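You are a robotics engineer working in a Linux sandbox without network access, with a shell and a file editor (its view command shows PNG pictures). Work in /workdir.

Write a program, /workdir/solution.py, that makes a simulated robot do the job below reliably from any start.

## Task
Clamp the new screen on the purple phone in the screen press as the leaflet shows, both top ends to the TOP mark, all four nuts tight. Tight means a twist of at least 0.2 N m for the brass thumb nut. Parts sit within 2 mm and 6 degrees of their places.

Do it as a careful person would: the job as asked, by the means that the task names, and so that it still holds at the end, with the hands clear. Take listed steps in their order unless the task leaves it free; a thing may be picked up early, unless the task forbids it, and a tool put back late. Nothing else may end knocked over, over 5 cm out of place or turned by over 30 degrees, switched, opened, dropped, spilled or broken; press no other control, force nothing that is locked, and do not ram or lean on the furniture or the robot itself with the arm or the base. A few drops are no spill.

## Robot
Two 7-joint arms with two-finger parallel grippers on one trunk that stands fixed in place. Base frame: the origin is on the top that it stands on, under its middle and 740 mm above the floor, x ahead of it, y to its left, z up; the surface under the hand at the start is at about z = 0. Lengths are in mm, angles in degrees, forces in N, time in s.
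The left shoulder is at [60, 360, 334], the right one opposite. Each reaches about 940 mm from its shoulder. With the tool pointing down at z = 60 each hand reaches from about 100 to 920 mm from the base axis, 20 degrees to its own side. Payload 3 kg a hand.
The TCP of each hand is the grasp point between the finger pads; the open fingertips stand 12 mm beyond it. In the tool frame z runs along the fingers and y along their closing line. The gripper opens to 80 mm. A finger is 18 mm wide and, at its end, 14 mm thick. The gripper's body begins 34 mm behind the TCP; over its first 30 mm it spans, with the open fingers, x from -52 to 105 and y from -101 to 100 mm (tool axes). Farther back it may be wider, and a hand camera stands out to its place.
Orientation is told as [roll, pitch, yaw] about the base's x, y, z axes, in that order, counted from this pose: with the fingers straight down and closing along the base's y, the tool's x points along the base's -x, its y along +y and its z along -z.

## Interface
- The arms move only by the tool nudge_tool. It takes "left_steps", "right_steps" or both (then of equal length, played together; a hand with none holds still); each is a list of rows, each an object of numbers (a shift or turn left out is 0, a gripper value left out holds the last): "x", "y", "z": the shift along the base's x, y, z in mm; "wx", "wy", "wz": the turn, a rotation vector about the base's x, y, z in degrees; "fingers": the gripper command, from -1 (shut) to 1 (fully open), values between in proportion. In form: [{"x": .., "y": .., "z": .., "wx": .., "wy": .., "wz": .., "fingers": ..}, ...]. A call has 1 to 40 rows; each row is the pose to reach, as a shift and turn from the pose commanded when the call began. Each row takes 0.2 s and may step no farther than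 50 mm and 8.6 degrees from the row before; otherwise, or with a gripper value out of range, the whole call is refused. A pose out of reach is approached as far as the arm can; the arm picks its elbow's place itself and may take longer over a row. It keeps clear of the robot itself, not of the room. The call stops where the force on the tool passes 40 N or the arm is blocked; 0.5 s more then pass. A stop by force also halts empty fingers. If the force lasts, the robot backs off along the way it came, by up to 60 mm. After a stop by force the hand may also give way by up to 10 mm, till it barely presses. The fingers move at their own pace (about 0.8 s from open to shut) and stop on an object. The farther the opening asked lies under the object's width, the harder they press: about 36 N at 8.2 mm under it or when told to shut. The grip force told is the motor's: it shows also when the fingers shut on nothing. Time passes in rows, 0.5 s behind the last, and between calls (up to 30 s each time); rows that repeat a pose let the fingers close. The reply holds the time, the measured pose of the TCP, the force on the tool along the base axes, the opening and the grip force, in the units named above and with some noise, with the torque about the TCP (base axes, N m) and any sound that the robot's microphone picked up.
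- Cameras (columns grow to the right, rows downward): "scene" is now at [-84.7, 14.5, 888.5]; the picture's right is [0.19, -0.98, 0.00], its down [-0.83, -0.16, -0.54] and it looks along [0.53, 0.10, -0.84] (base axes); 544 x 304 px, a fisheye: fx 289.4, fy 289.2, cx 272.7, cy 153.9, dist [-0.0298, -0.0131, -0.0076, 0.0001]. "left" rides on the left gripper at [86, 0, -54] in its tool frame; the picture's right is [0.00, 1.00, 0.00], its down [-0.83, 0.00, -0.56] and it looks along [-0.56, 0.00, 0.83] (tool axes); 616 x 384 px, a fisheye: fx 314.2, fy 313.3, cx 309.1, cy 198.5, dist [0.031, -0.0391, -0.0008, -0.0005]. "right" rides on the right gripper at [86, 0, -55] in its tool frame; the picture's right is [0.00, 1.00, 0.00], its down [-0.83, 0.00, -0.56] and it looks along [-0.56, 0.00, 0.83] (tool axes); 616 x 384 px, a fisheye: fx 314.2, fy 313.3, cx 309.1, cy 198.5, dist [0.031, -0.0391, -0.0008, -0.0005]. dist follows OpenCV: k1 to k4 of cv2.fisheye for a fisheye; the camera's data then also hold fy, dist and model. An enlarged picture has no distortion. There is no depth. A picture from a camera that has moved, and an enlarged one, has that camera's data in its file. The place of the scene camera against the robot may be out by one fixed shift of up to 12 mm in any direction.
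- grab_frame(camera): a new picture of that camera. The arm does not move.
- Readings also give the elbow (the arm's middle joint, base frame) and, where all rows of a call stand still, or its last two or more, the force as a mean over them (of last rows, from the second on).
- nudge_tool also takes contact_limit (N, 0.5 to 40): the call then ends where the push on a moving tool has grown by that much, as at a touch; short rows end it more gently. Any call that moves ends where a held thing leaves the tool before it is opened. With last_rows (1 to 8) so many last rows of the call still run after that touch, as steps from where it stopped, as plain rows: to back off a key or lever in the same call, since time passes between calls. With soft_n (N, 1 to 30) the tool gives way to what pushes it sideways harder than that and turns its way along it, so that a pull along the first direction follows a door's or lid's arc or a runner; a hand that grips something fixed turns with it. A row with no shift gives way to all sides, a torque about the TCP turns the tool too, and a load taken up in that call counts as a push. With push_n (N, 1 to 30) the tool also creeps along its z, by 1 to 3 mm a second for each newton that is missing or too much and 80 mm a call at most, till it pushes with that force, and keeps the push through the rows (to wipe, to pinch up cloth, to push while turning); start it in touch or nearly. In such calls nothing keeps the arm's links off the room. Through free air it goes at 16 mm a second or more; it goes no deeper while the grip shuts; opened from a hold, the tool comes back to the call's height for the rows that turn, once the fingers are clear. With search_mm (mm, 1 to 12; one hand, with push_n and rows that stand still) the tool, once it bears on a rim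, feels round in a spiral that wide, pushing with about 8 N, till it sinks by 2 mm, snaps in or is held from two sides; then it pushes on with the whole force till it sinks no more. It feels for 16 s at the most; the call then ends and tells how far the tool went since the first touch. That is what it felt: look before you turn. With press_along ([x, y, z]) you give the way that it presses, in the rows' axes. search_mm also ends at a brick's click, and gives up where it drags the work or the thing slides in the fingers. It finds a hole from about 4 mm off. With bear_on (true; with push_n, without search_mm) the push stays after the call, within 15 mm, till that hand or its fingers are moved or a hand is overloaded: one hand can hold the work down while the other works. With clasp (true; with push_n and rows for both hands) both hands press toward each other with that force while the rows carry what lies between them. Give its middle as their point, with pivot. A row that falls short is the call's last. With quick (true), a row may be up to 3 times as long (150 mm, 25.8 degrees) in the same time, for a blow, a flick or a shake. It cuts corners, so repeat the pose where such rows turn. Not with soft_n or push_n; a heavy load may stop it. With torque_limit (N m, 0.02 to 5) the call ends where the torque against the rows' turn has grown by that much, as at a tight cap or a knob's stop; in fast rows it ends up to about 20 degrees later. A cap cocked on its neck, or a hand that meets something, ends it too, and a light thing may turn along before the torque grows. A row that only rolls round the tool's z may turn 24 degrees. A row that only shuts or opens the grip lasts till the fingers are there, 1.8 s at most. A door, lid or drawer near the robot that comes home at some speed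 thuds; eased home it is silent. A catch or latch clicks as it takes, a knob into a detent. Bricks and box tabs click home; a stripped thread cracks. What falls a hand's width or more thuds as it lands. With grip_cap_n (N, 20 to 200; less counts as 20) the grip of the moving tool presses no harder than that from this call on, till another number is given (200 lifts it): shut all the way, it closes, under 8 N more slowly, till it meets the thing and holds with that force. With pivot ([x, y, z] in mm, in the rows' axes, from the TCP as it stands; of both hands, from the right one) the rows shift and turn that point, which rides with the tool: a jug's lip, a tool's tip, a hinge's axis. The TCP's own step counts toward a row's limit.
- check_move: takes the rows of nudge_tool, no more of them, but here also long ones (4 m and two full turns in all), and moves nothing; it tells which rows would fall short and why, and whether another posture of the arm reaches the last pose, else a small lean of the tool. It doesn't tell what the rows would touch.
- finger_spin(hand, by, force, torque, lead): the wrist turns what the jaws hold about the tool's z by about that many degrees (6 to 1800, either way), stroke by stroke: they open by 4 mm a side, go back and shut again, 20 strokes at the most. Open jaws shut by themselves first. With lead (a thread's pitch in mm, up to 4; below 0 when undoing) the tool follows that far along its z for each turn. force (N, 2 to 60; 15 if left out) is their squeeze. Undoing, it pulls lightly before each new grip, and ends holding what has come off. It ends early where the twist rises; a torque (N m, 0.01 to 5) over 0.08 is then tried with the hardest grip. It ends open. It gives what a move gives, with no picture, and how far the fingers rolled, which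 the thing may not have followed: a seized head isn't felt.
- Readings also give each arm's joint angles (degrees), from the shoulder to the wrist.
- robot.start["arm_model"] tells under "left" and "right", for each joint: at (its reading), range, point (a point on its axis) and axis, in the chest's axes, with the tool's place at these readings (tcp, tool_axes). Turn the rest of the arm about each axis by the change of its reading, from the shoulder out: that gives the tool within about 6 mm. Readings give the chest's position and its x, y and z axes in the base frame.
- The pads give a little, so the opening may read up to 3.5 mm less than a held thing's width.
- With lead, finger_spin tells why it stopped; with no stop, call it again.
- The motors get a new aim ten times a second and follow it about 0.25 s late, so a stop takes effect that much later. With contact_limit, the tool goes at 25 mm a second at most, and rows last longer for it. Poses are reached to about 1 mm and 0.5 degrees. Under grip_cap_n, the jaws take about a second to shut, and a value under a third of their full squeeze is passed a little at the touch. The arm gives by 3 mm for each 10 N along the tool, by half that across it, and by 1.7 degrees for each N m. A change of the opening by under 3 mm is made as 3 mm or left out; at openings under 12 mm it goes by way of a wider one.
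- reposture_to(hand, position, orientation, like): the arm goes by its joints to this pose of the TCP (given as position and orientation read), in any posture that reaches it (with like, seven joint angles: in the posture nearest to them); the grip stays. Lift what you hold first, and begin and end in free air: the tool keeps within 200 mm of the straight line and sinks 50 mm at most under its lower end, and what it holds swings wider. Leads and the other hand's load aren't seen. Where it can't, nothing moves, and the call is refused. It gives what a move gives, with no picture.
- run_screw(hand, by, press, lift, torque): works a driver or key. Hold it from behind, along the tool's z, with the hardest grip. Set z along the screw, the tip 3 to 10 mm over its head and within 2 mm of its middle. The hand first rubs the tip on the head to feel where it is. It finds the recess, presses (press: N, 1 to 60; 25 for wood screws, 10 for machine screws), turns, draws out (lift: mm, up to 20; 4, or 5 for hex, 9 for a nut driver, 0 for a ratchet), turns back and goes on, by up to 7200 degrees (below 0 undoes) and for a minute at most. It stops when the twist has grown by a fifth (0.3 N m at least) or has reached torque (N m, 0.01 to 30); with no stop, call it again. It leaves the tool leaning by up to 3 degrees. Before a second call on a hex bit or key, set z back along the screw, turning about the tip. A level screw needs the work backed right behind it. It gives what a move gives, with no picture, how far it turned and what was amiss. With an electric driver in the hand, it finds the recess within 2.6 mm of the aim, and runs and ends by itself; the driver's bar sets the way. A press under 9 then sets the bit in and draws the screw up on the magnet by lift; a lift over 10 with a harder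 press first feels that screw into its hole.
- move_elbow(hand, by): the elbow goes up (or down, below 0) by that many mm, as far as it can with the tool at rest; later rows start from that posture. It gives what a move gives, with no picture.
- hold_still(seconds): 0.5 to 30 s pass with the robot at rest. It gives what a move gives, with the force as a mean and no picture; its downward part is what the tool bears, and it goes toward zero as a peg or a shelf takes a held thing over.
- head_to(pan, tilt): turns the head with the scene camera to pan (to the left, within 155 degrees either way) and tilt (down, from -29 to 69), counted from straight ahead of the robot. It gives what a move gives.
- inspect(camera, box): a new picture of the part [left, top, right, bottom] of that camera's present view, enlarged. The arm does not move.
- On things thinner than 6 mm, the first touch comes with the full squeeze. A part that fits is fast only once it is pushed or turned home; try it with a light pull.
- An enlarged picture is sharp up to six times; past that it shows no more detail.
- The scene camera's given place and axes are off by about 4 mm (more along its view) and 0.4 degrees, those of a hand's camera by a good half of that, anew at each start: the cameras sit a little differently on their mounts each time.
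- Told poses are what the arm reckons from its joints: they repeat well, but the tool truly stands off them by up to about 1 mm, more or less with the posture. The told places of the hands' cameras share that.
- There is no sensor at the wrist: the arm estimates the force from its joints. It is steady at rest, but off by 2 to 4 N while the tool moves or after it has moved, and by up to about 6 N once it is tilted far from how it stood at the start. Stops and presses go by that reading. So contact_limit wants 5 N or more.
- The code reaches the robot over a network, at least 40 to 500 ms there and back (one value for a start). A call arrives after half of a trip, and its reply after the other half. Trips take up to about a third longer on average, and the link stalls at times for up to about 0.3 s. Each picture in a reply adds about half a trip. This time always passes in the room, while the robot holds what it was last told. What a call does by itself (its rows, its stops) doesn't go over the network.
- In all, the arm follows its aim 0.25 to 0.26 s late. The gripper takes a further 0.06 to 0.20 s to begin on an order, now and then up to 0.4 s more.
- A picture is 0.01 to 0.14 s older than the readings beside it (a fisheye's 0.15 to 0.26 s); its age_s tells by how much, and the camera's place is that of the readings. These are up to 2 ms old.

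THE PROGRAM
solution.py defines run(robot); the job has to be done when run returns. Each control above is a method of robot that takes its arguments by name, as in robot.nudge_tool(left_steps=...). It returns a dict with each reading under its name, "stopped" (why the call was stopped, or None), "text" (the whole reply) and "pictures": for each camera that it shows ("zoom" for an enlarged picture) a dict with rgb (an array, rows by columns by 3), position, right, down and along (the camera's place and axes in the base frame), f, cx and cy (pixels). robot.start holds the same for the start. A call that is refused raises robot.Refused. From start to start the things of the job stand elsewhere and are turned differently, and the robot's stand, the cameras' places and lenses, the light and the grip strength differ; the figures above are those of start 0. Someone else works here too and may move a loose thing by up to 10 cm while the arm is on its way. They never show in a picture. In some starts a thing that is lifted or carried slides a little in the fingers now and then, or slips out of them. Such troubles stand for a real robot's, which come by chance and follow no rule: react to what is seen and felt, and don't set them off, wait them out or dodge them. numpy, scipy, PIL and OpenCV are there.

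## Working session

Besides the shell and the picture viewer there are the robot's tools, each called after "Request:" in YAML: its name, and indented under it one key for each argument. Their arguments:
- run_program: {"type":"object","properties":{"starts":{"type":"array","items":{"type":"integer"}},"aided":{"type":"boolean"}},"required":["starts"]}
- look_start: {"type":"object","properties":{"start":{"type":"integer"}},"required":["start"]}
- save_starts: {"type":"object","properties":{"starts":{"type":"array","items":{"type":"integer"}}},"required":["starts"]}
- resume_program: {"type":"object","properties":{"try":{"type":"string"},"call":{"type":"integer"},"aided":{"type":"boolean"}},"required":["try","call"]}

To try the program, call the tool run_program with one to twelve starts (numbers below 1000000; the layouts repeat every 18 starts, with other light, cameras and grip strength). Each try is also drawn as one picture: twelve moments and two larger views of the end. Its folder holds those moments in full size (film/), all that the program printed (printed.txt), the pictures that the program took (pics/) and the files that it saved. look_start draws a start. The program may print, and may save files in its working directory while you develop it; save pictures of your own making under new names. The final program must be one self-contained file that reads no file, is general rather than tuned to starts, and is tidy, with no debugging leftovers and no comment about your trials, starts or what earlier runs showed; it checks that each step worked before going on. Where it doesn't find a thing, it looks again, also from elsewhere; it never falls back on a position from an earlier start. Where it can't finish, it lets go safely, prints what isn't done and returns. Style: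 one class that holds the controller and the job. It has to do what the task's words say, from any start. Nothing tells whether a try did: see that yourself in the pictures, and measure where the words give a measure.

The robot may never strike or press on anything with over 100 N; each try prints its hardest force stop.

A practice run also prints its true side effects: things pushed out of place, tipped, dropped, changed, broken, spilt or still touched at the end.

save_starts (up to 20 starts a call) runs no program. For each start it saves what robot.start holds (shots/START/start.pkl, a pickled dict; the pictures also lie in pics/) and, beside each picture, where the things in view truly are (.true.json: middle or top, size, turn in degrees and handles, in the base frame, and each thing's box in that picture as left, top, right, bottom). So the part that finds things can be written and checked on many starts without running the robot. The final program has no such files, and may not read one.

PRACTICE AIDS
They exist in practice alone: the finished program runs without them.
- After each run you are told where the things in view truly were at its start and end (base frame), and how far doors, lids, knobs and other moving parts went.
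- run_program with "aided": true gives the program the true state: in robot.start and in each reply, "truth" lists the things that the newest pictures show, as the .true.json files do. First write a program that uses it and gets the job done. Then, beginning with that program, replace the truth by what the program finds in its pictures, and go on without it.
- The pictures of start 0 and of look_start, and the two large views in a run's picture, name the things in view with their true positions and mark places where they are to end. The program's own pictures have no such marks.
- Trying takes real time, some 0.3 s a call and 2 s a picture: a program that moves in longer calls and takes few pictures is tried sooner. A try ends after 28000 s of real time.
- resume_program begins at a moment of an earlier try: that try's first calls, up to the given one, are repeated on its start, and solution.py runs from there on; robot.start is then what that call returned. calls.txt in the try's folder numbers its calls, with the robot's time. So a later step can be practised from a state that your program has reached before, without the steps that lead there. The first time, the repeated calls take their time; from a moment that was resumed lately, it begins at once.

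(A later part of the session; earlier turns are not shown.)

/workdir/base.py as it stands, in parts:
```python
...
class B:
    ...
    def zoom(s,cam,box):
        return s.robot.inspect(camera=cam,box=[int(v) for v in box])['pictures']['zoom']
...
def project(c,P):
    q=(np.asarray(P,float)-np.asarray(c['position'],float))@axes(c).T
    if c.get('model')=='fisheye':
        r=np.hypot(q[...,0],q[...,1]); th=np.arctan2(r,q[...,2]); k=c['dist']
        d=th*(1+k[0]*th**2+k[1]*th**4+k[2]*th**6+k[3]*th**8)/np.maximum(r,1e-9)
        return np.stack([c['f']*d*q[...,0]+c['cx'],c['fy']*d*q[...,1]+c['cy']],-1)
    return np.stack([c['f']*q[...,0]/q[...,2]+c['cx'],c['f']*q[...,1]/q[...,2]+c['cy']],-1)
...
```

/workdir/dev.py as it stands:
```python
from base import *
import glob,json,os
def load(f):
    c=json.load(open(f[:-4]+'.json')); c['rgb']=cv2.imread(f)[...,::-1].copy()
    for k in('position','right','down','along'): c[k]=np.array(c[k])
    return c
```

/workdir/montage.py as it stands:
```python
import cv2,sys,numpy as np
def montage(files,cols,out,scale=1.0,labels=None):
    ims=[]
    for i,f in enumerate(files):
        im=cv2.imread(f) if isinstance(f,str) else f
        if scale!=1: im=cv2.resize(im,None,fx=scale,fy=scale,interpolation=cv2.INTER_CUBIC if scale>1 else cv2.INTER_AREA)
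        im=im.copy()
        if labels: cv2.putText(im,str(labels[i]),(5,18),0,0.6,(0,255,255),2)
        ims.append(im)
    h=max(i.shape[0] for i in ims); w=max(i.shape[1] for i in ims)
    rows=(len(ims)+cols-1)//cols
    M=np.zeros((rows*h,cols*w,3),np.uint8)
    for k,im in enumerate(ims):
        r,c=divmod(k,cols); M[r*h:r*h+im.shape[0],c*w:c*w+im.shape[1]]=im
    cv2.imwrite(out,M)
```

Request:
run_program:
  starts: [0,1,2,5,10,11,13,14,15,16]
  aided: true

```text
start 0: the program ran to its end; ended at 60 s after 46 calls; force stops 0; side effects: none; picture: runs/008_start0/film.png
truly, at the start (base frame, mm): purple phone body middle [273.0, 220.0, 14.0], turned -88.0 degrees; replacement screen middle [358.0, 220.0, 11.0], turned -92.0 degrees; yellow pressure pad middle [452.0, 258.0, 8.0], turned -113.0 degrees; red clamp bar middle [123.0, -22.0, 5.0], turned -178.0 degrees; red clamp bar middle [303.0, -220.0, 8.0], turned -88.0 degrees; white stop sleeve middle [487.0, 81.0, 14.0], turned -26.0 degrees; thick washer middle [268.0, -280.0, 12.0], turned -90.0 degrees; white stop sleeve middle [494.0, 129.0, 14.0], turned -91.0 degrees; thick washer middle [268.0, -325.0, 12.0], turned -90.0 degrees; white stop sleeve middle [470.0, 34.0, 14.0], turned 81.0 degrees; thick washer middle [328.0, -280.0, 12.0], turned -90.0 degrees; white stop sleeve middle [418.0, -2.0, 14.0], turned -176.0 degrees; thick washer middle [328.0, -325.0, 12.0], turned -90.0 degrees; brass thumb nut middle [355.0, -149.0, 11.0], turned 3.0 degrees; brass thumb nut middle [493.0, -113.0, 11.0], turned 77.0 degrees; brass thumb nut middle [383.0, -360.0, 9.0], turned 103.0 degrees
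truly, at the end (base frame, mm): purple phone body middle [273.0, 220.0, 14.0], turned -88.0 degrees; replacement screen middle [358.0, 220.0, 11.0], turned -92.0 degrees; yellow pressure pad middle [452.0, 258.0, 8.0], turned -113.0 degrees; red clamp bar middle [123.0, -22.0, 5.0], turned -178.0 degrees; red clamp bar middle [303.0, -220.0, 8.0], turned -88.0 degrees; white stop sleeve middle [487.0, 81.0, 14.0], turned -26.0 degrees; thick washer middle [268.0, -280.0, 12.0], turned -90.0 degrees; white stop sleeve middle [494.0, 129.0, 14.0], turned -91.0 degrees; thick washer middle [268.0, -325.0, 12.0], turned -90.0 degrees; white stop sleeve middle [470.0, 34.0, 14.0], turned 81.0 degrees; thick washer middle [328.0, -280.0, 12.0], turned -90.0 degrees; white stop sleeve middle [418.0, -2.0, 14.0], turned -176.0 degrees; thick washer middle [328.0, -325.0, 12.0], turned -90.0 degrees; brass thumb nut middle [355.0, -149.0, 11.0], turned 3.0 degrees; brass thumb nut middle [493.0, -113.0, 11.0], turned 77.0 degrees; brass thumb nut middle [383.0, -360.0, 9.0], turned 103.0 degrees
PIC press right [313.0, -15.0, 14.5]
PIC press right [313.0, -15.0, 14.5]
PIC press right [313.0, -15.0, 14.5]
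PIC body right [273.0, 220.0, 14.0]
PIC screen right [358.0, 220.0, 11.0]
PIC pad right [452.0, 258.0, 8.0]
PIC bar right [123.0, -22.0, 5.0]
PIC sleeve right [487.0, 81.0, 14.0]
PIC sleeve right [494.0, 129.0, 14.0]
PIC nut right [355.0, -149.0, 11.0]
PIC press left [313.0, -15.0, 14.5]
PIC press left [313.0, -15.0, 14.5]
PIC nut left [383.0, -360.0, 9.0]
PIC bar left [303.0, -220.0, 8.0]
PIC washer left [268.0, -280.0, 12.0]

start 1: the program ran to its end; ended at 66 s after 46 calls; force stops 0; side effects: none; picture: runs/008_start1/film.png
truly, at the start (base frame, mm): purple phone body middle [223.0, 170.0, 14.0], turned -88.0 degrees; replacement screen middle [308.0, 170.0, 11.0], turned -92.0 degrees; yellow pressure pad middle [424.0, 240.0, 8.0], turned -146.0 degrees; red clamp bar middle [220.0, -206.0, 8.0], turned -104.0 degrees; red clamp bar middle [253.0, -270.0, 8.0], turned -88.0 degrees; white stop sleeve middle [427.0, -1.0, 14.0], turned 175.0 degrees; thick washer middle [218.0, -330.0, 12.0], turned -90.0 degrees; white stop sleeve middle [428.0, -180.0, 14.0], turned -32.0 degrees; thick washer middle [218.0, -375.0, 12.0], turned -90.0 degrees; white stop sleeve middle [365.0, -71.0, 14.0], turned 89.0 degrees; thick washer middle [278.0, -330.0, 12.0], turned -90.0 degrees; white stop sleeve middle [444.0, 26.0, 14.0], turned 1.0 degrees; thick washer middle [278.0, -375.0, 12.0], turned -90.0 degrees; brass thumb nut middle [441.0, -257.0, 11.0], turned 58.0 degrees; brass thumb nut middle [377.0, -152.0, 11.0], turned 72.0 degrees; brass thumb nut middle [349.0, -307.0, 11.0], turned 10.0 degrees
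truly, at the end (base frame, mm): purple phone body middle [223.0, 170.0, 14.0], turned -88.0 degrees; replacement screen middle [308.0, 170.0, 11.0], turned -92.0 degrees; yellow pressure pad middle [424.0, 240.0, 8.0], turned -146.0 degrees; red clamp bar middle [220.0, -206.0, 8.0], turned -104.0 degrees; red clamp bar middle [253.0, -270.0, 8.0], turned -88.0 degrees; white stop sleeve middle [427.0, -1.0, 14.0], turned 175.0 degrees; thick washer middle [218.0, -330.0, 12.0], turned -90.0 degrees; white stop sleeve middle [428.0, -180.0, 14.0], turned -32.0 degrees; thick washer middle [218.0, -375.0, 12.0], turned -90.0 degrees; white stop sleeve middle [365.0, -71.0, 14.0], turned 89.0 degrees; thick washer middle [278.0, -330.0, 12.0], turned -90.0 degrees; white stop sleeve middle [444.0, 26.0, 14.0], turned 1.0 degrees; thick washer middle [278.0, -375.0, 12.0], turned -90.0 degrees; brass thumb nut middle [441.0, -257.0, 11.0], turned 58.0 degrees; brass thumb nut middle [377.0, -152.0, 11.0], turned 72.0 degrees; brass thumb nut middle [349.0, -307.0, 11.0], turned 10.0 degrees
!![380, 380, 540] t 8.4 left [386.7, 252.3, 476.7] [-0.5, 0.0, -0.1] F [1.0, 0.0, 2.2] T [0.01, 0.07, -0.14] w 80.0 g 0.0 q [24.6, -39.1, -4.7, 133.4, -2.5, 85.3, 21.0] stop stopped in row 10 (left hand): the arm was blocked; the commanded pose is now the measured one
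PIC press right [263.0, -65.0, 14.5]
PIC press right [263.0, -65.0, 14.5]
PIC press right [263.0, -65.0, 14.5]
PIC body right [223.0, 170.0, 14.0]
PIC screen right [308.0, 170.0, 11.0]
PIC pad right [424.0, 240.0, 8.0]
PIC sleeve right [427.0, -1.0, 14.0]
PIC sleeve right [428.0, -180.0, 14.0]
PIC nut right [441.0, -257.0, 11.0]
PIC nut right [377.0, -152.0, 11.0]
PIC press left [263.0, -65.0, 14.5]
PIC press left [263.0, -65.0, 14.5]
PIC bar left [220.0, -206.0, 8.0]
PIC bar left [253.0, -270.0, 8.0]
PIC washer left [218.0, -330.0, 12.0]

start 2: the program ran to its end; ended at 71 s after 48 calls; force stops 0; side effects: none; picture: runs/008_start2/film.png
truly, at the start (base frame, mm): purple phone body middle [223.0, 270.0, 14.0], turned -88.0 degrees; replacement screen middle [308.0, 270.0, 11.0], turned -92.0 degrees; yellow pressure pad middle [423.0, 330.0, 8.0], turned 86.0 degrees; red clamp bar middle [253.0, -115.0, 8.0], turned -90.0 degrees; red clamp bar middle [134.0, -183.0, 7.0], turned -64.0 degrees; white stop sleeve middle [390.0, 23.0, 14.0], turned 180.0 degrees; thick washer middle [218.0, -230.0, 12.0], turned -90.0 degrees; white stop sleeve middle [442.0, 154.0, 14.0], turned 49.0 degrees; thick washer middle [218.0, -275.0, 12.0], turned -90.0 degrees; white stop sleeve middle [382.0, 78.0, 14.0], turned 132.0 degrees; thick washer middle [278.0, -230.0, 12.0], turned -90.0 degrees; white stop sleeve middle [468.0, 251.0, 7.0], turned -82.0 degrees; thick washer middle [278.0, -275.0, 12.0], turned -90.0 degrees; brass thumb nut middle [366.0, -103.0, 11.0], turned 48.0 degrees; brass thumb nut middle [440.0, -78.0, 11.0], turned -89.0 degrees; brass thumb nut middle [330.0, -269.0, 11.0], turned 160.0 degrees
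truly, at the end (base frame, mm): purple phone body middle [223.0, 270.0, 14.0], turned -88.0 degrees; replacement screen middle [308.0, 270.0, 11.0], turned -92.0 degrees; yellow pressure pad middle [423.0, 330.0, 8.0], turned 86.0 degrees; red clamp bar middle [253.0, -115.0, 8.0], turned -90.0 degrees; red clamp bar middle [134.0, -183.0, 7.0], turned -64.0 degrees; white stop sleeve middle [390.0, 23.0, 14.0], turned 180.0 degrees; thick washer middle [218.0, -230.0, 12.0], turned -90.0 degrees; white stop sleeve middle [442.0, 154.0, 14.0], turned 49.0 degrees; thick washer middle [218.0, -275.0, 12.0], turned -90.0 degrees; white stop sleeve middle [382.0, 78.0, 14.0], turned 132.0 degrees; thick washer middle [278.0, -230.0, 12.0], turned -90.0 degrees; white stop sleeve middle [468.0, 251.0, 7.0], turned -82.0 degrees; thick washer middle [278.0, -275.0, 12.0], turned -90.0 degrees; brass thumb nut middle [366.0, -103.0, 11.0], turned 48.0 degrees; brass thumb nut middle [440.0, -78.0, 11.0], turned -89.0 degrees; brass thumb nut middle [330.0, -269.0, 11.0], turned 160.0 degrees
PIC press right [263.0, 35.0, 14.5]
PIC press right [263.0, 35.0, 14.5]
PIC press right [263.0, 35.0, 14.5]
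PIC sleeve right [468.0, 251.0, 7.0]
PIC body right [223.0, 270.0, 14.0]
PIC screen right [308.0, 270.0, 11.0]
PIC sleeve right [390.0, 23.0, 14.0]
PIC nut right [366.0, -103.0, 11.0]
PIC nut right [440.0, -78.0, 11.0]
PIC press left [263.0, 35.0, 14.5]
PIC press left [263.0, 35.0, 14.5]
!![134.0, -183.0, 125] t 50.2 left [135.0, -180.2, 125.6] [-0.1, 0.4, -139.7] F [1.7, 0.6, 1.0] T [-0.13, 0.14, -0.09] w 80.0 g 0.1 q [58.5, 20.1, 23.1, 127.8, -14.1, 34.7, -47.7] stop None
PIC bar left [134.0, -183.0, 7.0]
PIC pad left [423.0, 330.0, 8.0]
PIC bar left [253.0, -115.0, 8.0]
PIC washer left [218.0, -230.0, 12.0]

start 5: the program ran to its end; ended at 71 s after 46 calls; force stops 0; side effects: none; picture: runs/008_start5/film.png
truly, at the start (base frame, mm): purple phone body middle [223.0, 270.0, 14.0], turned -88.0 degrees; replacement screen middle [308.0, 270.0, 11.0], turned -92.0 degrees; yellow pressure pad middle [393.0, 270.0, 8.0], turned -87.0 degrees; red clamp bar middle [233.0, -102.0, 8.0], turned 95.0 degrees; red clamp bar middle [204.0, -172.0, 8.0], turned -105.0 degrees; white stop sleeve middle [372.0, 145.0, 14.0], turned 61.0 degrees; thick washer middle [218.0, -230.0, 12.0], turned -90.0 degrees; white stop sleeve middle [461.0, 228.0, 7.0], turned -99.0 degrees; thick washer middle [218.0, -275.0, 12.0], turned -90.0 degrees; white stop sleeve middle [361.0, -135.0, 14.0], turned -102.0 degrees; thick washer middle [278.0, -230.0, 12.0], turned -90.0 degrees; white stop sleeve middle [360.0, 66.0, 14.0], turned 86.0 degrees; thick washer middle [278.0, -275.0, 12.0], turned -90.0 degrees; brass thumb nut middle [420.0, -103.0, 11.0], turned -136.0 degrees; brass thumb nut middle [442.0, -52.0, 11.0], turned -15.0 degrees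; brass thumb nut middle [333.0, -234.0, 11.0], turned 150.0 degrees
truly, at the end (base frame, mm): purple phone body middle [223.0, 270.0, 14.0], turned -88.0 degrees; replacement screen middle [308.0, 270.0, 11.0], turned -92.0 degrees; yellow pressure pad middle [393.0, 270.0, 8.0], turned -87.0 degrees; red clamp bar middle [233.0, -102.0, 8.0], turned 95.0 degrees; red clamp bar middle [204.0, -172.0, 8.0], turned -105.0 degrees; white stop sleeve middle [372.0, 145.0, 14.0], turned 61.0 degrees; thick washer middle [218.0, -230.0, 12.0], turned -90.0 degrees; white stop sleeve middle [461.0, 228.0, 7.0], turned -99.0 degrees; thick washer middle [218.0, -275.0, 12.0], turned -90.0 degrees; white stop sleeve middle [361.0, -135.0, 14.0], turned -102.0 degrees; thick washer middle [278.0, -230.0, 12.0], turned -90.0 degrees; white stop sleeve middle [360.0, 66.0, 14.0], turned 86.0 degrees; thick washer middle [278.0, -275.0, 12.0], turned -90.0 degrees; brass thumb nut middle [420.0, -103.0, 11.0], turned -136.0 degrees; brass thumb nut middle [442.0, -52.0, 11.0], turned -15.0 degrees; brass thumb nut middle [333.0, -234.0, 11.0], turned 150.0 degrees
PIC press right [263.0, 35.0, 14.5]
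PIC press right [263.0, 35.0, 14.5]
PIC press right [263.0, 35.0, 14.5]
PIC sleeve right [461.0, 228.0, 7.0]
PIC body right [223.0, 270.0, 14.0]
PIC screen right [308.0, 270.0, 11.0]
PIC pad right [393.0, 270.0, 8.0]
PIC sleeve right [372.0, 145.0, 14.0]
PIC nut right [420.0, -103.0, 11.0]
PIC nut right [442.0, -52.0, 11.0]
PIC press left [263.0, 35.0, 14.5]
PIC press left [263.0, 35.0, 14.5]
PIC bar left [233.0, -102.0, 8.0]
PIC bar left [204.0, -172.0, 8.0]
PIC washer left [218.0, -230.0, 12.0]

start 10: the program ran to its end; ended at 66 s after 48 calls; force stops 0; side effects: none; picture: runs/008_start10/film.png
truly, at the start (base frame, mm): purple phone body middle [273.0, 220.0, 14.0], turned -88.0 degrees; replacement screen middle [358.0, 220.0, 11.0], turned -92.0 degrees; yellow pressure pad middle [485.0, 257.0, 8.0], turned 158.0 degrees; red clamp bar middle [303.0, -165.0, 8.0], turned -90.0 degrees; red clamp bar middle [303.0, -220.0, 8.0], turned -88.0 degrees; white stop sleeve middle [474.0, 13.0, 14.0], turned 114.0 degrees; thick washer middle [268.0, -280.0, 12.0], turned -90.0 degrees; white stop sleeve middle [434.0, 156.0, 14.0], turned -15.0 degrees; thick washer middle [268.0, -325.0, 12.0], turned -90.0 degrees; white stop sleeve middle [403.0, -128.0, 14.0], turned -113.0 degrees; thick washer middle [328.0, -280.0, 12.0], turned -90.0 degrees; white stop sleeve middle [412.0, 22.0, 14.0], turned -80.0 degrees; thick washer middle [328.0, -325.0, 12.0], turned -90.0 degrees; brass thumb nut middle [472.0, 68.0, 11.0], turned -31.0 degrees; brass thumb nut middle [443.0, -215.0, 11.0], turned 134.0 degrees; brass thumb nut middle [213.0, -314.0, 9.0], turned -137.0 degrees
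truly, at the end (base frame, mm): purple phone body middle [273.0, 220.0, 14.0], turned -88.0 degrees; replacement screen middle [358.0, 220.0, 11.0], turned -92.0 degrees; yellow pressure pad middle [485.0, 257.0, 8.0], turned 158.0 degrees; red clamp bar middle [303.0, -165.0, 8.0], turned -90.0 degrees; red clamp bar middle [303.0, -220.0, 8.0], turned -88.0 degrees; white stop sleeve middle [474.0, 13.0, 14.0], turned 114.0 degrees; thick washer middle [268.0, -280.0, 12.0], turned -90.0 degrees; white stop sleeve middle [434.0, 156.0, 14.0], turned -15.0 degrees; thick washer middle [268.0, -325.0, 12.0], turned -90.0 degrees; white stop sleeve middle [403.0, -128.0, 14.0], turned -113.0 degrees; thick washer middle [328.0, -280.0, 12.0], turned -90.0 degrees; white stop sleeve middle [412.0, 22.0, 14.0], turned -80.0 degrees; thick washer middle [328.0, -325.0, 12.0], turned -90.0 degrees; brass thumb nut middle [472.0, 68.0, 11.0], turned -31.0 degrees; brass thumb nut middle [443.0, -215.0, 11.0], turned 134.0 degrees; brass thumb nut middle [213.0, -314.0, 9.0], turned -137.0 degrees
PIC press right [313.0, -15.0, 14.5]
PIC press right [313.0, -15.0, 14.5]
PIC press right [313.0, -15.0, 14.5]
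PIC body right [273.0, 220.0, 14.0]
PIC screen right [358.0, 220.0, 11.0]
PIC sleeve right [474.0, 13.0, 14.0]
PIC sleeve right [434.0, 156.0, 14.0]
PIC nut right [472.0, 68.0, 11.0]
PIC press left [313.0, -15.0, 14.5]
PIC press left [313.0, -15.0, 14.5]
PIC nut left [213.0, -314.0, 9.0]
PIC pad left [485.0, 257.0, 8.0]
PIC bar left [303.0, -165.0, 8.0]
PIC bar left [303.0, -220.0, 8.0]
PIC washer left [268.0, -280.0, 12.0]

start 11: the program ran to its end; ended at 72 s after 48 calls; force stops 0; side effects: none; picture: runs/008_start11/film.png
truly, at the start (base frame, mm): purple phone body middle [223.0, 270.0, 14.0], turned -88.0 degrees; replacement screen middle [308.0, 270.0, 11.0], turned -92.0 degrees; yellow pressure pad middle [393.0, 270.0, 8.0], turned -87.0 degrees; red clamp bar middle [139.0, -49.0, 13.0], turned -1.0 degrees; red clamp bar middle [165.0, -191.0, 8.0], turned -10.0 degrees; white stop sleeve middle [363.0, -60.0, 14.0], turned -103.0 degrees; white stop sleeve middle [430.0, 182.0, 14.0], turned -150.0 degrees; white stop sleeve middle [413.0, -102.0, 14.0], turned 11.0 degrees; thick washer middle [278.0, -230.0, 12.0], turned -90.0 degrees; white stop sleeve middle [347.0, -112.0, 14.0], turned -71.0 degrees; thick washer middle [278.0, -275.0, 12.0], turned -90.0 degrees; brass thumb nut middle [415.0, 115.0, 11.0], turned 16.0 degrees; brass thumb nut middle [426.0, 29.0, 11.0], turned 94.0 degrees; brass thumb nut middle [339.0, -246.0, 11.0], turned -64.0 degrees; brass thumb nut middle [455.0, -252.0, 8.0], turned -59.0 degrees; screen press leaflet middle [561.0, 48.0, 133.0], turned -90.0 degrees
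truly, at the end (base frame, mm): purple phone body middle [223.0, 270.0, 14.0], turned -88.0 degrees; replacement screen middle [308.0, 270.0, 11.0], turned -92.0 degrees; yellow pressure pad middle [393.0, 270.0, 8.0], turned -87.0 degrees; red clamp bar middle [139.0, -49.0, 13.0], turned -1.0 degrees; red clamp bar middle [165.0, -191.0, 8.0], turned -10.0 degrees; white stop sleeve middle [363.0, -60.0, 14.0], turned -103.0 degrees; thick washer middle [218.0, -230.0, 12.0], turned -90.0 degrees; white stop sleeve middle [430.0, 182.0, 14.0], turned -150.0 degrees; thick washer middle [218.0, -275.0, 12.0], turned -90.0 degrees; white stop sleeve middle [413.0, -102.0, 14.0], turned 11.0 degrees; thick washer middle [278.0, -230.0, 12.0], turned -90.0 degrees; white stop sleeve middle [347.0, -112.0, 14.0], turned -71.0 degrees; thick washer middle [278.0, -275.0, 12.0], turned -90.0 degrees; brass thumb nut middle [415.0, 115.0, 11.0], turned 16.0 degrees; brass thumb nut middle [426.0, 29.0, 11.0], turned 94.0 degrees; brass thumb nut middle [339.0, -246.0, 11.0], turned -64.0 degrees
PIC press right [263.0, 35.0, 14.5]
PIC press right [263.0, 35.0, 14.5]
PIC press right [263.0, 35.0, 14.5]
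PIC body right [223.0, 270.0, 14.0]
PIC screen right [308.0, 270.0, 11.0]
PIC pad right [393.0, 270.0, 8.0]
PIC sleeve right [363.0, -60.0, 14.0]
PIC sleeve right [430.0, 182.0, 14.0]
PIC nut right [415.0, 115.0, 11.0]
PIC nut right [426.0, 29.0, 11.0]
PIC press left [263.0, 35.0, 14.5]
PIC press left [263.0, 35.0, 14.5]
PIC bar left [139.0, -49.0, 13.0]
PIC bar left [165.0, -191.0, 8.0]
PIC washer left [278.0, -230.0, 12.0]

start 13: the program ran to its end; ended at 73 s after 46 calls; force stops 0; side effects: none; picture: runs/008_start13/film.png
truly, at the start (base frame, mm): purple phone body middle [273.0, 220.0, 14.0], turned -88.0 degrees; replacement screen middle [358.0, 220.0, 11.0], turned -92.0 degrees; yellow pressure pad middle [460.0, 223.0, 8.0], turned 92.0 degrees; red clamp bar middle [173.0, -94.0, 5.0], turned 26.0 degrees; red clamp bar middle [298.0, -180.0, 8.0], turned -129.0 degrees; white stop sleeve middle [495.0, -141.0, 14.0], turned -89.0 degrees; thick washer middle [268.0, -280.0, 12.0], turned -90.0 degrees; white stop sleeve middle [350.0, 115.0, 14.0], turned -67.0 degrees; thick washer middle [268.0, -325.0, 12.0], turned -90.0 degrees; white stop sleeve middle [514.0, -18.0, 7.0], turned -89.0 degrees; thick washer middle [328.0, -280.0, 12.0], turned -90.0 degrees; white stop sleeve middle [443.0, -61.0, 14.0], turned -111.0 degrees; thick washer middle [328.0, -325.0, 12.0], turned -90.0 degrees; brass thumb nut middle [419.0, 5.0, 11.0], turned -154.0 degrees; brass thumb nut middle [428.0, -217.0, 11.0], turned -90.0 degrees; brass thumb nut middle [485.0, -266.0, 11.0], turned 109.0 degrees
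truly, at the end (base frame, mm): purple phone body middle [273.0, 220.0, 14.0], turned -88.0 degrees; replacement screen middle [358.0, 220.0, 11.0], turned -92.0 degrees; yellow pressure pad middle [460.0, 223.0, 8.0], turned 92.0 degrees; red clamp bar middle [173.0, -94.0, 5.0], turned 26.0 degrees; red clamp bar middle [298.0, -180.0, 8.0], turned -129.0 degrees; white stop sleeve middle [495.0, -141.0, 14.0], turned -89.0 degrees; thick washer middle [268.0, -280.0, 12.0], turned -90.0 degrees; white stop sleeve middle [350.0, 115.0, 14.0], turned -67.0 degrees; thick washer middle [268.0, -325.0, 12.0], turned -90.0 degrees; white stop sleeve middle [514.0, -18.0, 7.0], turned -89.0 degrees; thick washer middle [328.0, -280.0, 12.0], turned -90.0 degrees; white stop sleeve middle [443.0, -61.0, 14.0], turned -111.0 degrees; thick washer middle [328.0, -325.0, 12.0], turned -90.0 degrees; brass thumb nut middle [419.0, 5.0, 11.0], turned -154.0 degrees; brass thumb nut middle [428.0, -217.0, 11.0], turned -90.0 degrees; brass thumb nut middle [485.0, -266.0, 11.0], turned 109.0 degrees
PIC press right [313.0, -15.0, 14.5]
PIC press right [313.0, -15.0, 14.5]
PIC press right [313.0, -15.0, 14.5]
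PIC sleeve right [514.0, -18.0, 7.0]
PIC body right [273.0, 220.0, 14.0]
PIC screen right [358.0, 220.0, 11.0]
PIC pad right [460.0, 223.0, 8.0]
PIC sleeve right [495.0, -141.0, 14.0]
PIC nut right [419.0, 5.0, 11.0]
PIC nut right [428.0, -217.0, 11.0]
PIC press left [313.0, -15.0, 14.5]
PIC press left [313.0, -15.0, 14.5]
PIC bar left [173.0, -94.0, 5.0]
PIC bar left [298.0, -180.0, 8.0]
PIC washer left [268.0, -280.0, 12.0]

start 14: the program ran to its end; ended at 67 s after 48 calls; force stops 0; side effects: none; picture: runs/008_start14/film.png
truly, at the start (base frame, mm): purple phone body middle [223.0, 270.0, 14.0], turned -88.0 degrees; replacement screen middle [308.0, 270.0, 11.0], turned -92.0 degrees; yellow pressure pad middle [440.0, 323.0, 8.0], turned -98.0 degrees; red clamp bar middle [253.0, -115.0, 8.0], turned -90.0 degrees; red clamp bar middle [253.0, -170.0, 8.0], turned -88.0 degrees; white stop sleeve middle [429.0, 115.0, 14.0], turned -123.0 degrees; thick washer middle [218.0, -230.0, 12.0], turned -90.0 degrees; white stop sleeve middle [459.0, 15.0, 7.0], turned -92.0 degrees; thick washer middle [218.0, -275.0, 12.0], turned -90.0 degrees; white stop sleeve middle [446.0, 224.0, 14.0], turned -135.0 degrees; thick washer middle [278.0, -230.0, 12.0], turned -90.0 degrees; white stop sleeve middle [382.0, 127.0, 14.0], turned -142.0 degrees; thick washer middle [278.0, -275.0, 12.0], turned -90.0 degrees; brass thumb nut middle [378.0, -115.0, 11.0], turned -90.0 degrees; brass thumb nut middle [411.0, -156.0, 11.0], turned 9.0 degrees; brass thumb nut middle [318.0, -241.0, 11.0], turned -82.0 degrees
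truly, at the end (base frame, mm): purple phone body middle [223.0, 270.0, 14.0], turned -88.0 degrees; replacement screen middle [308.0, 270.0, 11.0], turned -92.0 degrees; yellow pressure pad middle [440.0, 323.0, 8.0], turned -98.0 degrees; red clamp bar middle [253.0, -115.0, 8.0], turned -90.0 degrees; red clamp bar middle [253.0, -170.0, 8.0], turned -88.0 degrees; white stop sleeve middle [429.0, 115.0, 14.0], turned -123.0 degrees; thick washer middle [218.0, -230.0, 12.0], turned -90.0 degrees; white stop sleeve middle [459.0, 15.0, 7.0], turned -92.0 degrees; thick washer middle [218.0, -275.0, 12.0], turned -90.0 degrees; white stop sleeve middle [446.0, 224.0, 14.0], turned -135.0 degrees; thick washer middle [278.0, -230.0, 12.0], turned -90.0 degrees; white stop sleeve middle [382.0, 127.0, 14.0], turned -142.0 degrees; thick washer middle [278.0, -275.0, 12.0], turned -90.0 degrees; brass thumb nut middle [378.0, -115.0, 11.0], turned -90.0 degrees; brass thumb nut middle [411.0, -156.0, 11.0], turned 9.0 degrees; brass thumb nut middle [318.0, -241.0, 11.0], turned -82.0 degrees
PIC press right [263.0, 35.0, 14.5]
PIC press right [263.0, 35.0, 14.5]
PIC press right [263.0, 35.0, 14.5]
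PIC sleeve right [459.0, 15.0, 7.0]
PIC body right [223.0, 270.0, 14.0]
PIC screen right [308.0, 270.0, 11.0]
PIC sleeve right [429.0, 115.0, 14.0]
PIC nut right [378.0, -115.0, 11.0]
PIC nut right [411.0, -156.0, 11.0]
PIC press left [263.0, 35.0, 14.5]
PIC press left [263.0, 35.0, 14.5]
PIC pad left [440.0, 323.0, 8.0]
PIC bar left [253.0, -115.0, 8.0]
PIC bar left [253.0, -170.0, 8.0]
PIC washer left [218.0, -230.0, 12.0]

start 15: the program ran to its end; ended at 65 s after 48 calls; force stops 0; side effects: none; picture: runs/008_start15/film.png
truly, at the start (base frame, mm): purple phone body middle [273.0, 220.0, 14.0], turned -88.0 degrees; replacement screen middle [358.0, 220.0, 11.0], turned -92.0 degrees; yellow pressure pad middle [468.0, 310.0, 8.0], turned -90.0 degrees; red clamp bar middle [303.0, -165.0, 8.0], turned -90.0 degrees; red clamp bar middle [212.0, -10.0, 7.0], turned -6.0 degrees; white stop sleeve middle [464.0, -179.0, 14.0], turned -172.0 degrees; thick washer middle [268.0, -280.0, 12.0], turned -90.0 degrees; white stop sleeve middle [469.0, -146.0, 14.0], turned -27.0 degrees; thick washer middle [268.0, -325.0, 12.0], turned -90.0 degrees; white stop sleeve middle [334.0, 113.0, 14.0], turned 61.0 degrees; thick washer middle [328.0, -280.0, 12.0], turned -90.0 degrees; white stop sleeve middle [433.0, 182.0, 14.0], turned 164.0 degrees; thick washer middle [328.0, -325.0, 12.0], turned -90.0 degrees; brass thumb nut middle [479.0, -105.0, 11.0], turned 9.0 degrees; brass thumb nut middle [398.0, -215.0, 11.0], turned 101.0 degrees; brass thumb nut middle [491.0, -304.0, 11.0], turned 103.0 degrees
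truly, at the end (base frame, mm): purple phone body middle [273.0, 220.0, 14.0], turned -88.0 degrees; replacement screen middle [358.0, 220.0, 11.0], turned -92.0 degrees; yellow pressure pad middle [468.0, 310.0, 8.0], turned -90.0 degrees; red clamp bar middle [303.0, -165.0, 8.0], turned -90.0 degrees; red clamp bar middle [212.0, -10.0, 7.0], turned -6.0 degrees; white stop sleeve middle [464.0, -179.0, 14.0], turned -172.0 degrees; thick washer middle [268.0, -280.0, 12.0], turned -90.0 degrees; white stop sleeve middle [469.0, -146.0, 14.0], turned -27.0 degrees; thick washer middle [268.0, -325.0, 12.0], turned -90.0 degrees; white stop sleeve middle [334.0, 113.0, 14.0], turned 61.0 degrees; thick washer middle [328.0, -280.0, 12.0], turned -90.0 degrees; white stop sleeve middle [433.0, 182.0, 14.0], turned 164.0 degrees; thick washer middle [328.0, -325.0, 12.0], turned -90.0 degrees; brass thumb nut middle [479.0, -105.0, 11.0], turned 9.0 degrees; brass thumb nut middle [398.0, -215.0, 11.0], turned 101.0 degrees; brass thumb nut middle [491.0, -304.0, 11.0], turned 103.0 degrees
PIC press right [313.0, -15.0, 14.5]
PIC press right [313.0, -15.0, 14.5]
PIC press right [313.0, -15.0, 14.5]
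PIC bar right [212.0, -10.0, 7.0]
PIC body right [273.0, 220.0, 14.0]
PIC screen right [358.0, 220.0, 11.0]
PIC sleeve right [464.0, -179.0, 14.0]
PIC sleeve right [469.0, -146.0, 14.0]
PIC nut right [479.0, -105.0, 11.0]
PIC nut right [398.0, -215.0, 11.0]
PIC press left [313.0, -15.0, 14.5]
PIC press left [313.0, -15.0, 14.5]
PIC pad left [468.0, 310.0, 8.0]
PIC bar left [303.0, -165.0, 8.0]
PIC washer left [268.0, -280.0, 12.0]

start 16: the program ran to its end; ended at 62 s after 46 calls; force stops 0; side effects: none; picture: runs/008_start16/film.png
truly, at the start (base frame, mm): purple phone body middle [273.0, 270.0, 14.0], turned -88.0 degrees; replacement screen middle [358.0, 270.0, 11.0], turned -92.0 degrees; yellow pressure pad middle [443.0, 270.0, 8.0], turned -87.0 degrees; red clamp bar middle [254.0, -118.0, 8.0], turned 88.0 degrees; red clamp bar middle [303.0, -170.0, 8.0], turned -88.0 degrees; white stop sleeve middle [480.0, -60.0, 14.0], turned -132.0 degrees; thick washer middle [268.0, -230.0, 12.0], turned -90.0 degrees; white stop sleeve middle [410.0, -143.0, 14.0], turned 124.0 degrees; thick washer middle [268.0, -275.0, 12.0], turned -90.0 degrees; white stop sleeve middle [413.0, -46.0, 14.0], turned 79.0 degrees; thick washer middle [328.0, -230.0, 12.0], turned -90.0 degrees; white stop sleeve middle [424.0, 172.0, 14.0], turned 174.0 degrees; thick washer middle [328.0, -275.0, 12.0], turned -90.0 degrees; brass thumb nut middle [479.0, -183.0, 11.0], turned 114.0 degrees; brass thumb nut middle [371.0, -116.0, 11.0], turned -69.0 degrees; brass thumb nut middle [430.0, -314.0, 10.0], turned -78.0 degrees
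truly, at the end (base frame, mm): purple phone body middle [273.0, 270.0, 14.0], turned -88.0 degrees; replacement screen middle [358.0, 270.0, 11.0], turned -92.0 degrees; yellow pressure pad middle [443.0, 270.0, 8.0], turned -87.0 degrees; red clamp bar middle [254.0, -118.0, 8.0], turned 88.0 degrees; red clamp bar middle [303.0, -170.0, 8.0], turned -88.0 degrees; white stop sleeve middle [480.0, -60.0, 14.0], turned -132.0 degrees; thick washer middle [268.0, -230.0, 12.0], turned -90.0 degrees; white stop sleeve middle [410.0, -143.0, 14.0], turned 124.0 degrees; thick washer middle [268.0, -275.0, 12.0], turned -90.0 degrees; white stop sleeve middle [413.0, -46.0, 14.0], turned 79.0 degrees; thick washer middle [328.0, -230.0, 12.0], turned -90.0 degrees; white stop sleeve middle [424.0, 172.0, 14.0], turned 174.0 degrees; thick washer middle [328.0, -275.0, 12.0], turned -90.0 degrees; brass thumb nut middle [479.0, -183.0, 11.0], turned 114.0 degrees; brass thumb nut middle [371.0, -116.0, 11.0], turned -69.0 degrees; brass thumb nut middle [430.0, -314.0, 10.0], turned -78.0 degrees
PIC press right [313.0, 35.0, 14.5]
PIC press right [313.0, 35.0, 14.5]
PIC press right [313.0, 35.0, 14.5]
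PIC nut right [430.0, -314.0, 10.0]
PIC body right [273.0, 270.0, 14.0]
PIC screen right [358.0, 270.0, 11.0]
PIC pad right [443.0, 270.0, 8.0]
PIC sleeve right [480.0, -60.0, 14.0]
PIC sleeve right [410.0, -143.0, 14.0]
PIC nut right [479.0, -183.0, 11.0]
PIC press left [313.0, 35.0, 14.5]
PIC press left [313.0, 35.0, 14.5]
PIC bar left [254.0, -118.0, 8.0]
PIC bar left [303.0, -170.0, 8.0]
PIC washer left [268.0, -230.0, 12.0]
```

```bash
cd /workdir
ls runs/008_start0; cat >> dev.py <<'E'
def dataset(pat='runs/008_start*'):
    out=[]
    for d in sorted(glob.glob(pat),key=lambda s:int(s.split('start')[-1])):
        z=sorted(glob.glob(d+'/pics/*zoom.png'))
        L=[l.split(None,3) for l in open(d+'/printed.txt') if l.startswith('PIC')]
        tf=glob.glob(d+'/**/truth.json',recursive=True)
        out.append(dict(dir=d,start=int(d.split('start')[-1]),scene=z[:2],truth=json.load(open(tf[0])) if tf else None,pics=[(l[1],l[2],json.loads(l[3]),f) for l,f in zip(L,z[2:])]))
    return out
E
python3 -c "
from montage import *
from dev import *
D=dataset()
ims=[]
for d in D:
    cs=[load(f) for f in d['scene']]
    X,Y=np.meshgrid(np.arange(720,-40,-1.5),np.arange(470,-520,-1.5),indexing='ij')
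    P=np.stack([X,Y,X*0+10],-1); o=[]
    for c in cs:
        uv=project(c,P).astype(np.float32); o.append(cv2.remap(c['rgb'],uv[...,0],uv[...,1],cv2.INTER_LINEAR))
    ims.append(np.where((Y>-10)[...,None],o[0],o[1])[...,::-1])
montage(ims[:9],3,'v/m1.png',labels=[d['start'] for d in D])
"
```

```text
calls.txt
film
film.png
pics
printed.txt
solution.py
truth.json
```

View /workdir/v/m1.png

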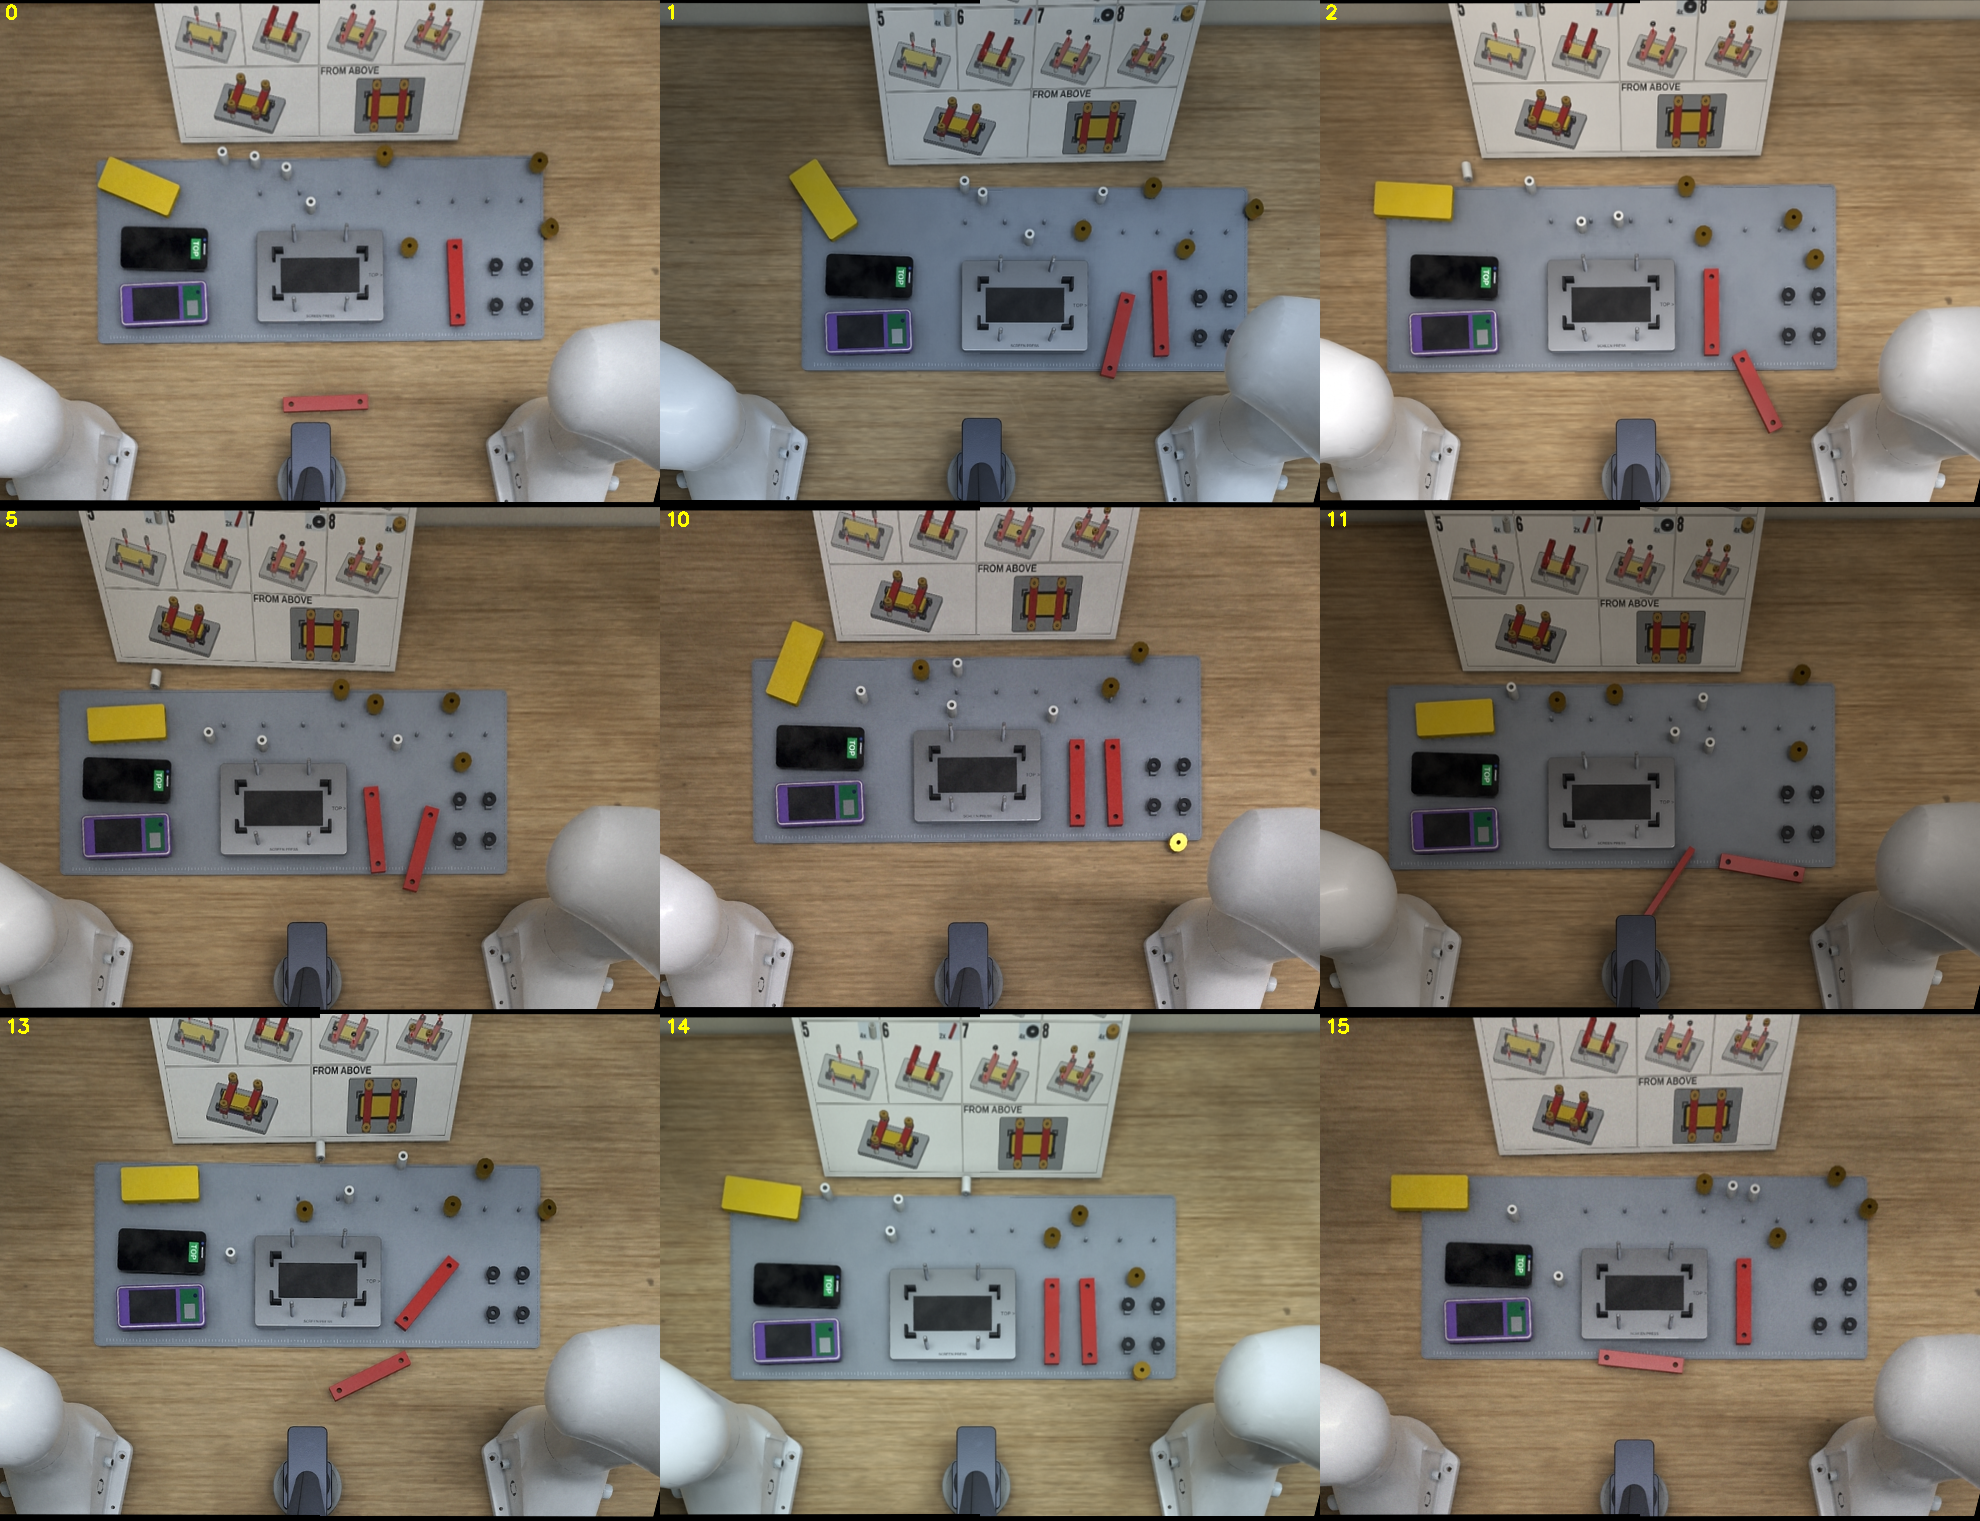

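```bash
cd /workdir; python3 -c "
from montage import *
from dev import *
D={d['start']:d for d in dataset()}
sel=[(2,'sleeve',0),(13,'sleeve',0),(14,'sleeve',0),(5,'sleeve',0),(0,'sleeve',0),(15,'sleeve',0),(0,'nut',1),(10,'nut',1),(16,'nut',0),(13,'nut',0),(1,'washer',0),(16,'washer',0),(11,'bar',0),(11,'bar',1),(15,'bar',0),(2,'bar',0),(1,'body',0),(14,'screen',0),(1,'pad',0),(16,'press',0),(1,'press',4),(0,'press',2),(14,'press',3),(13,'press',1)]
fs=[[p[3] for p in D[s]['pics'] if p[0]==k][i] for s,k,i in sel]
montage(fs,6,'v/m1.png',0.52,labels=[s for s,k,i in sel])
"
```

```text
(no output)
```

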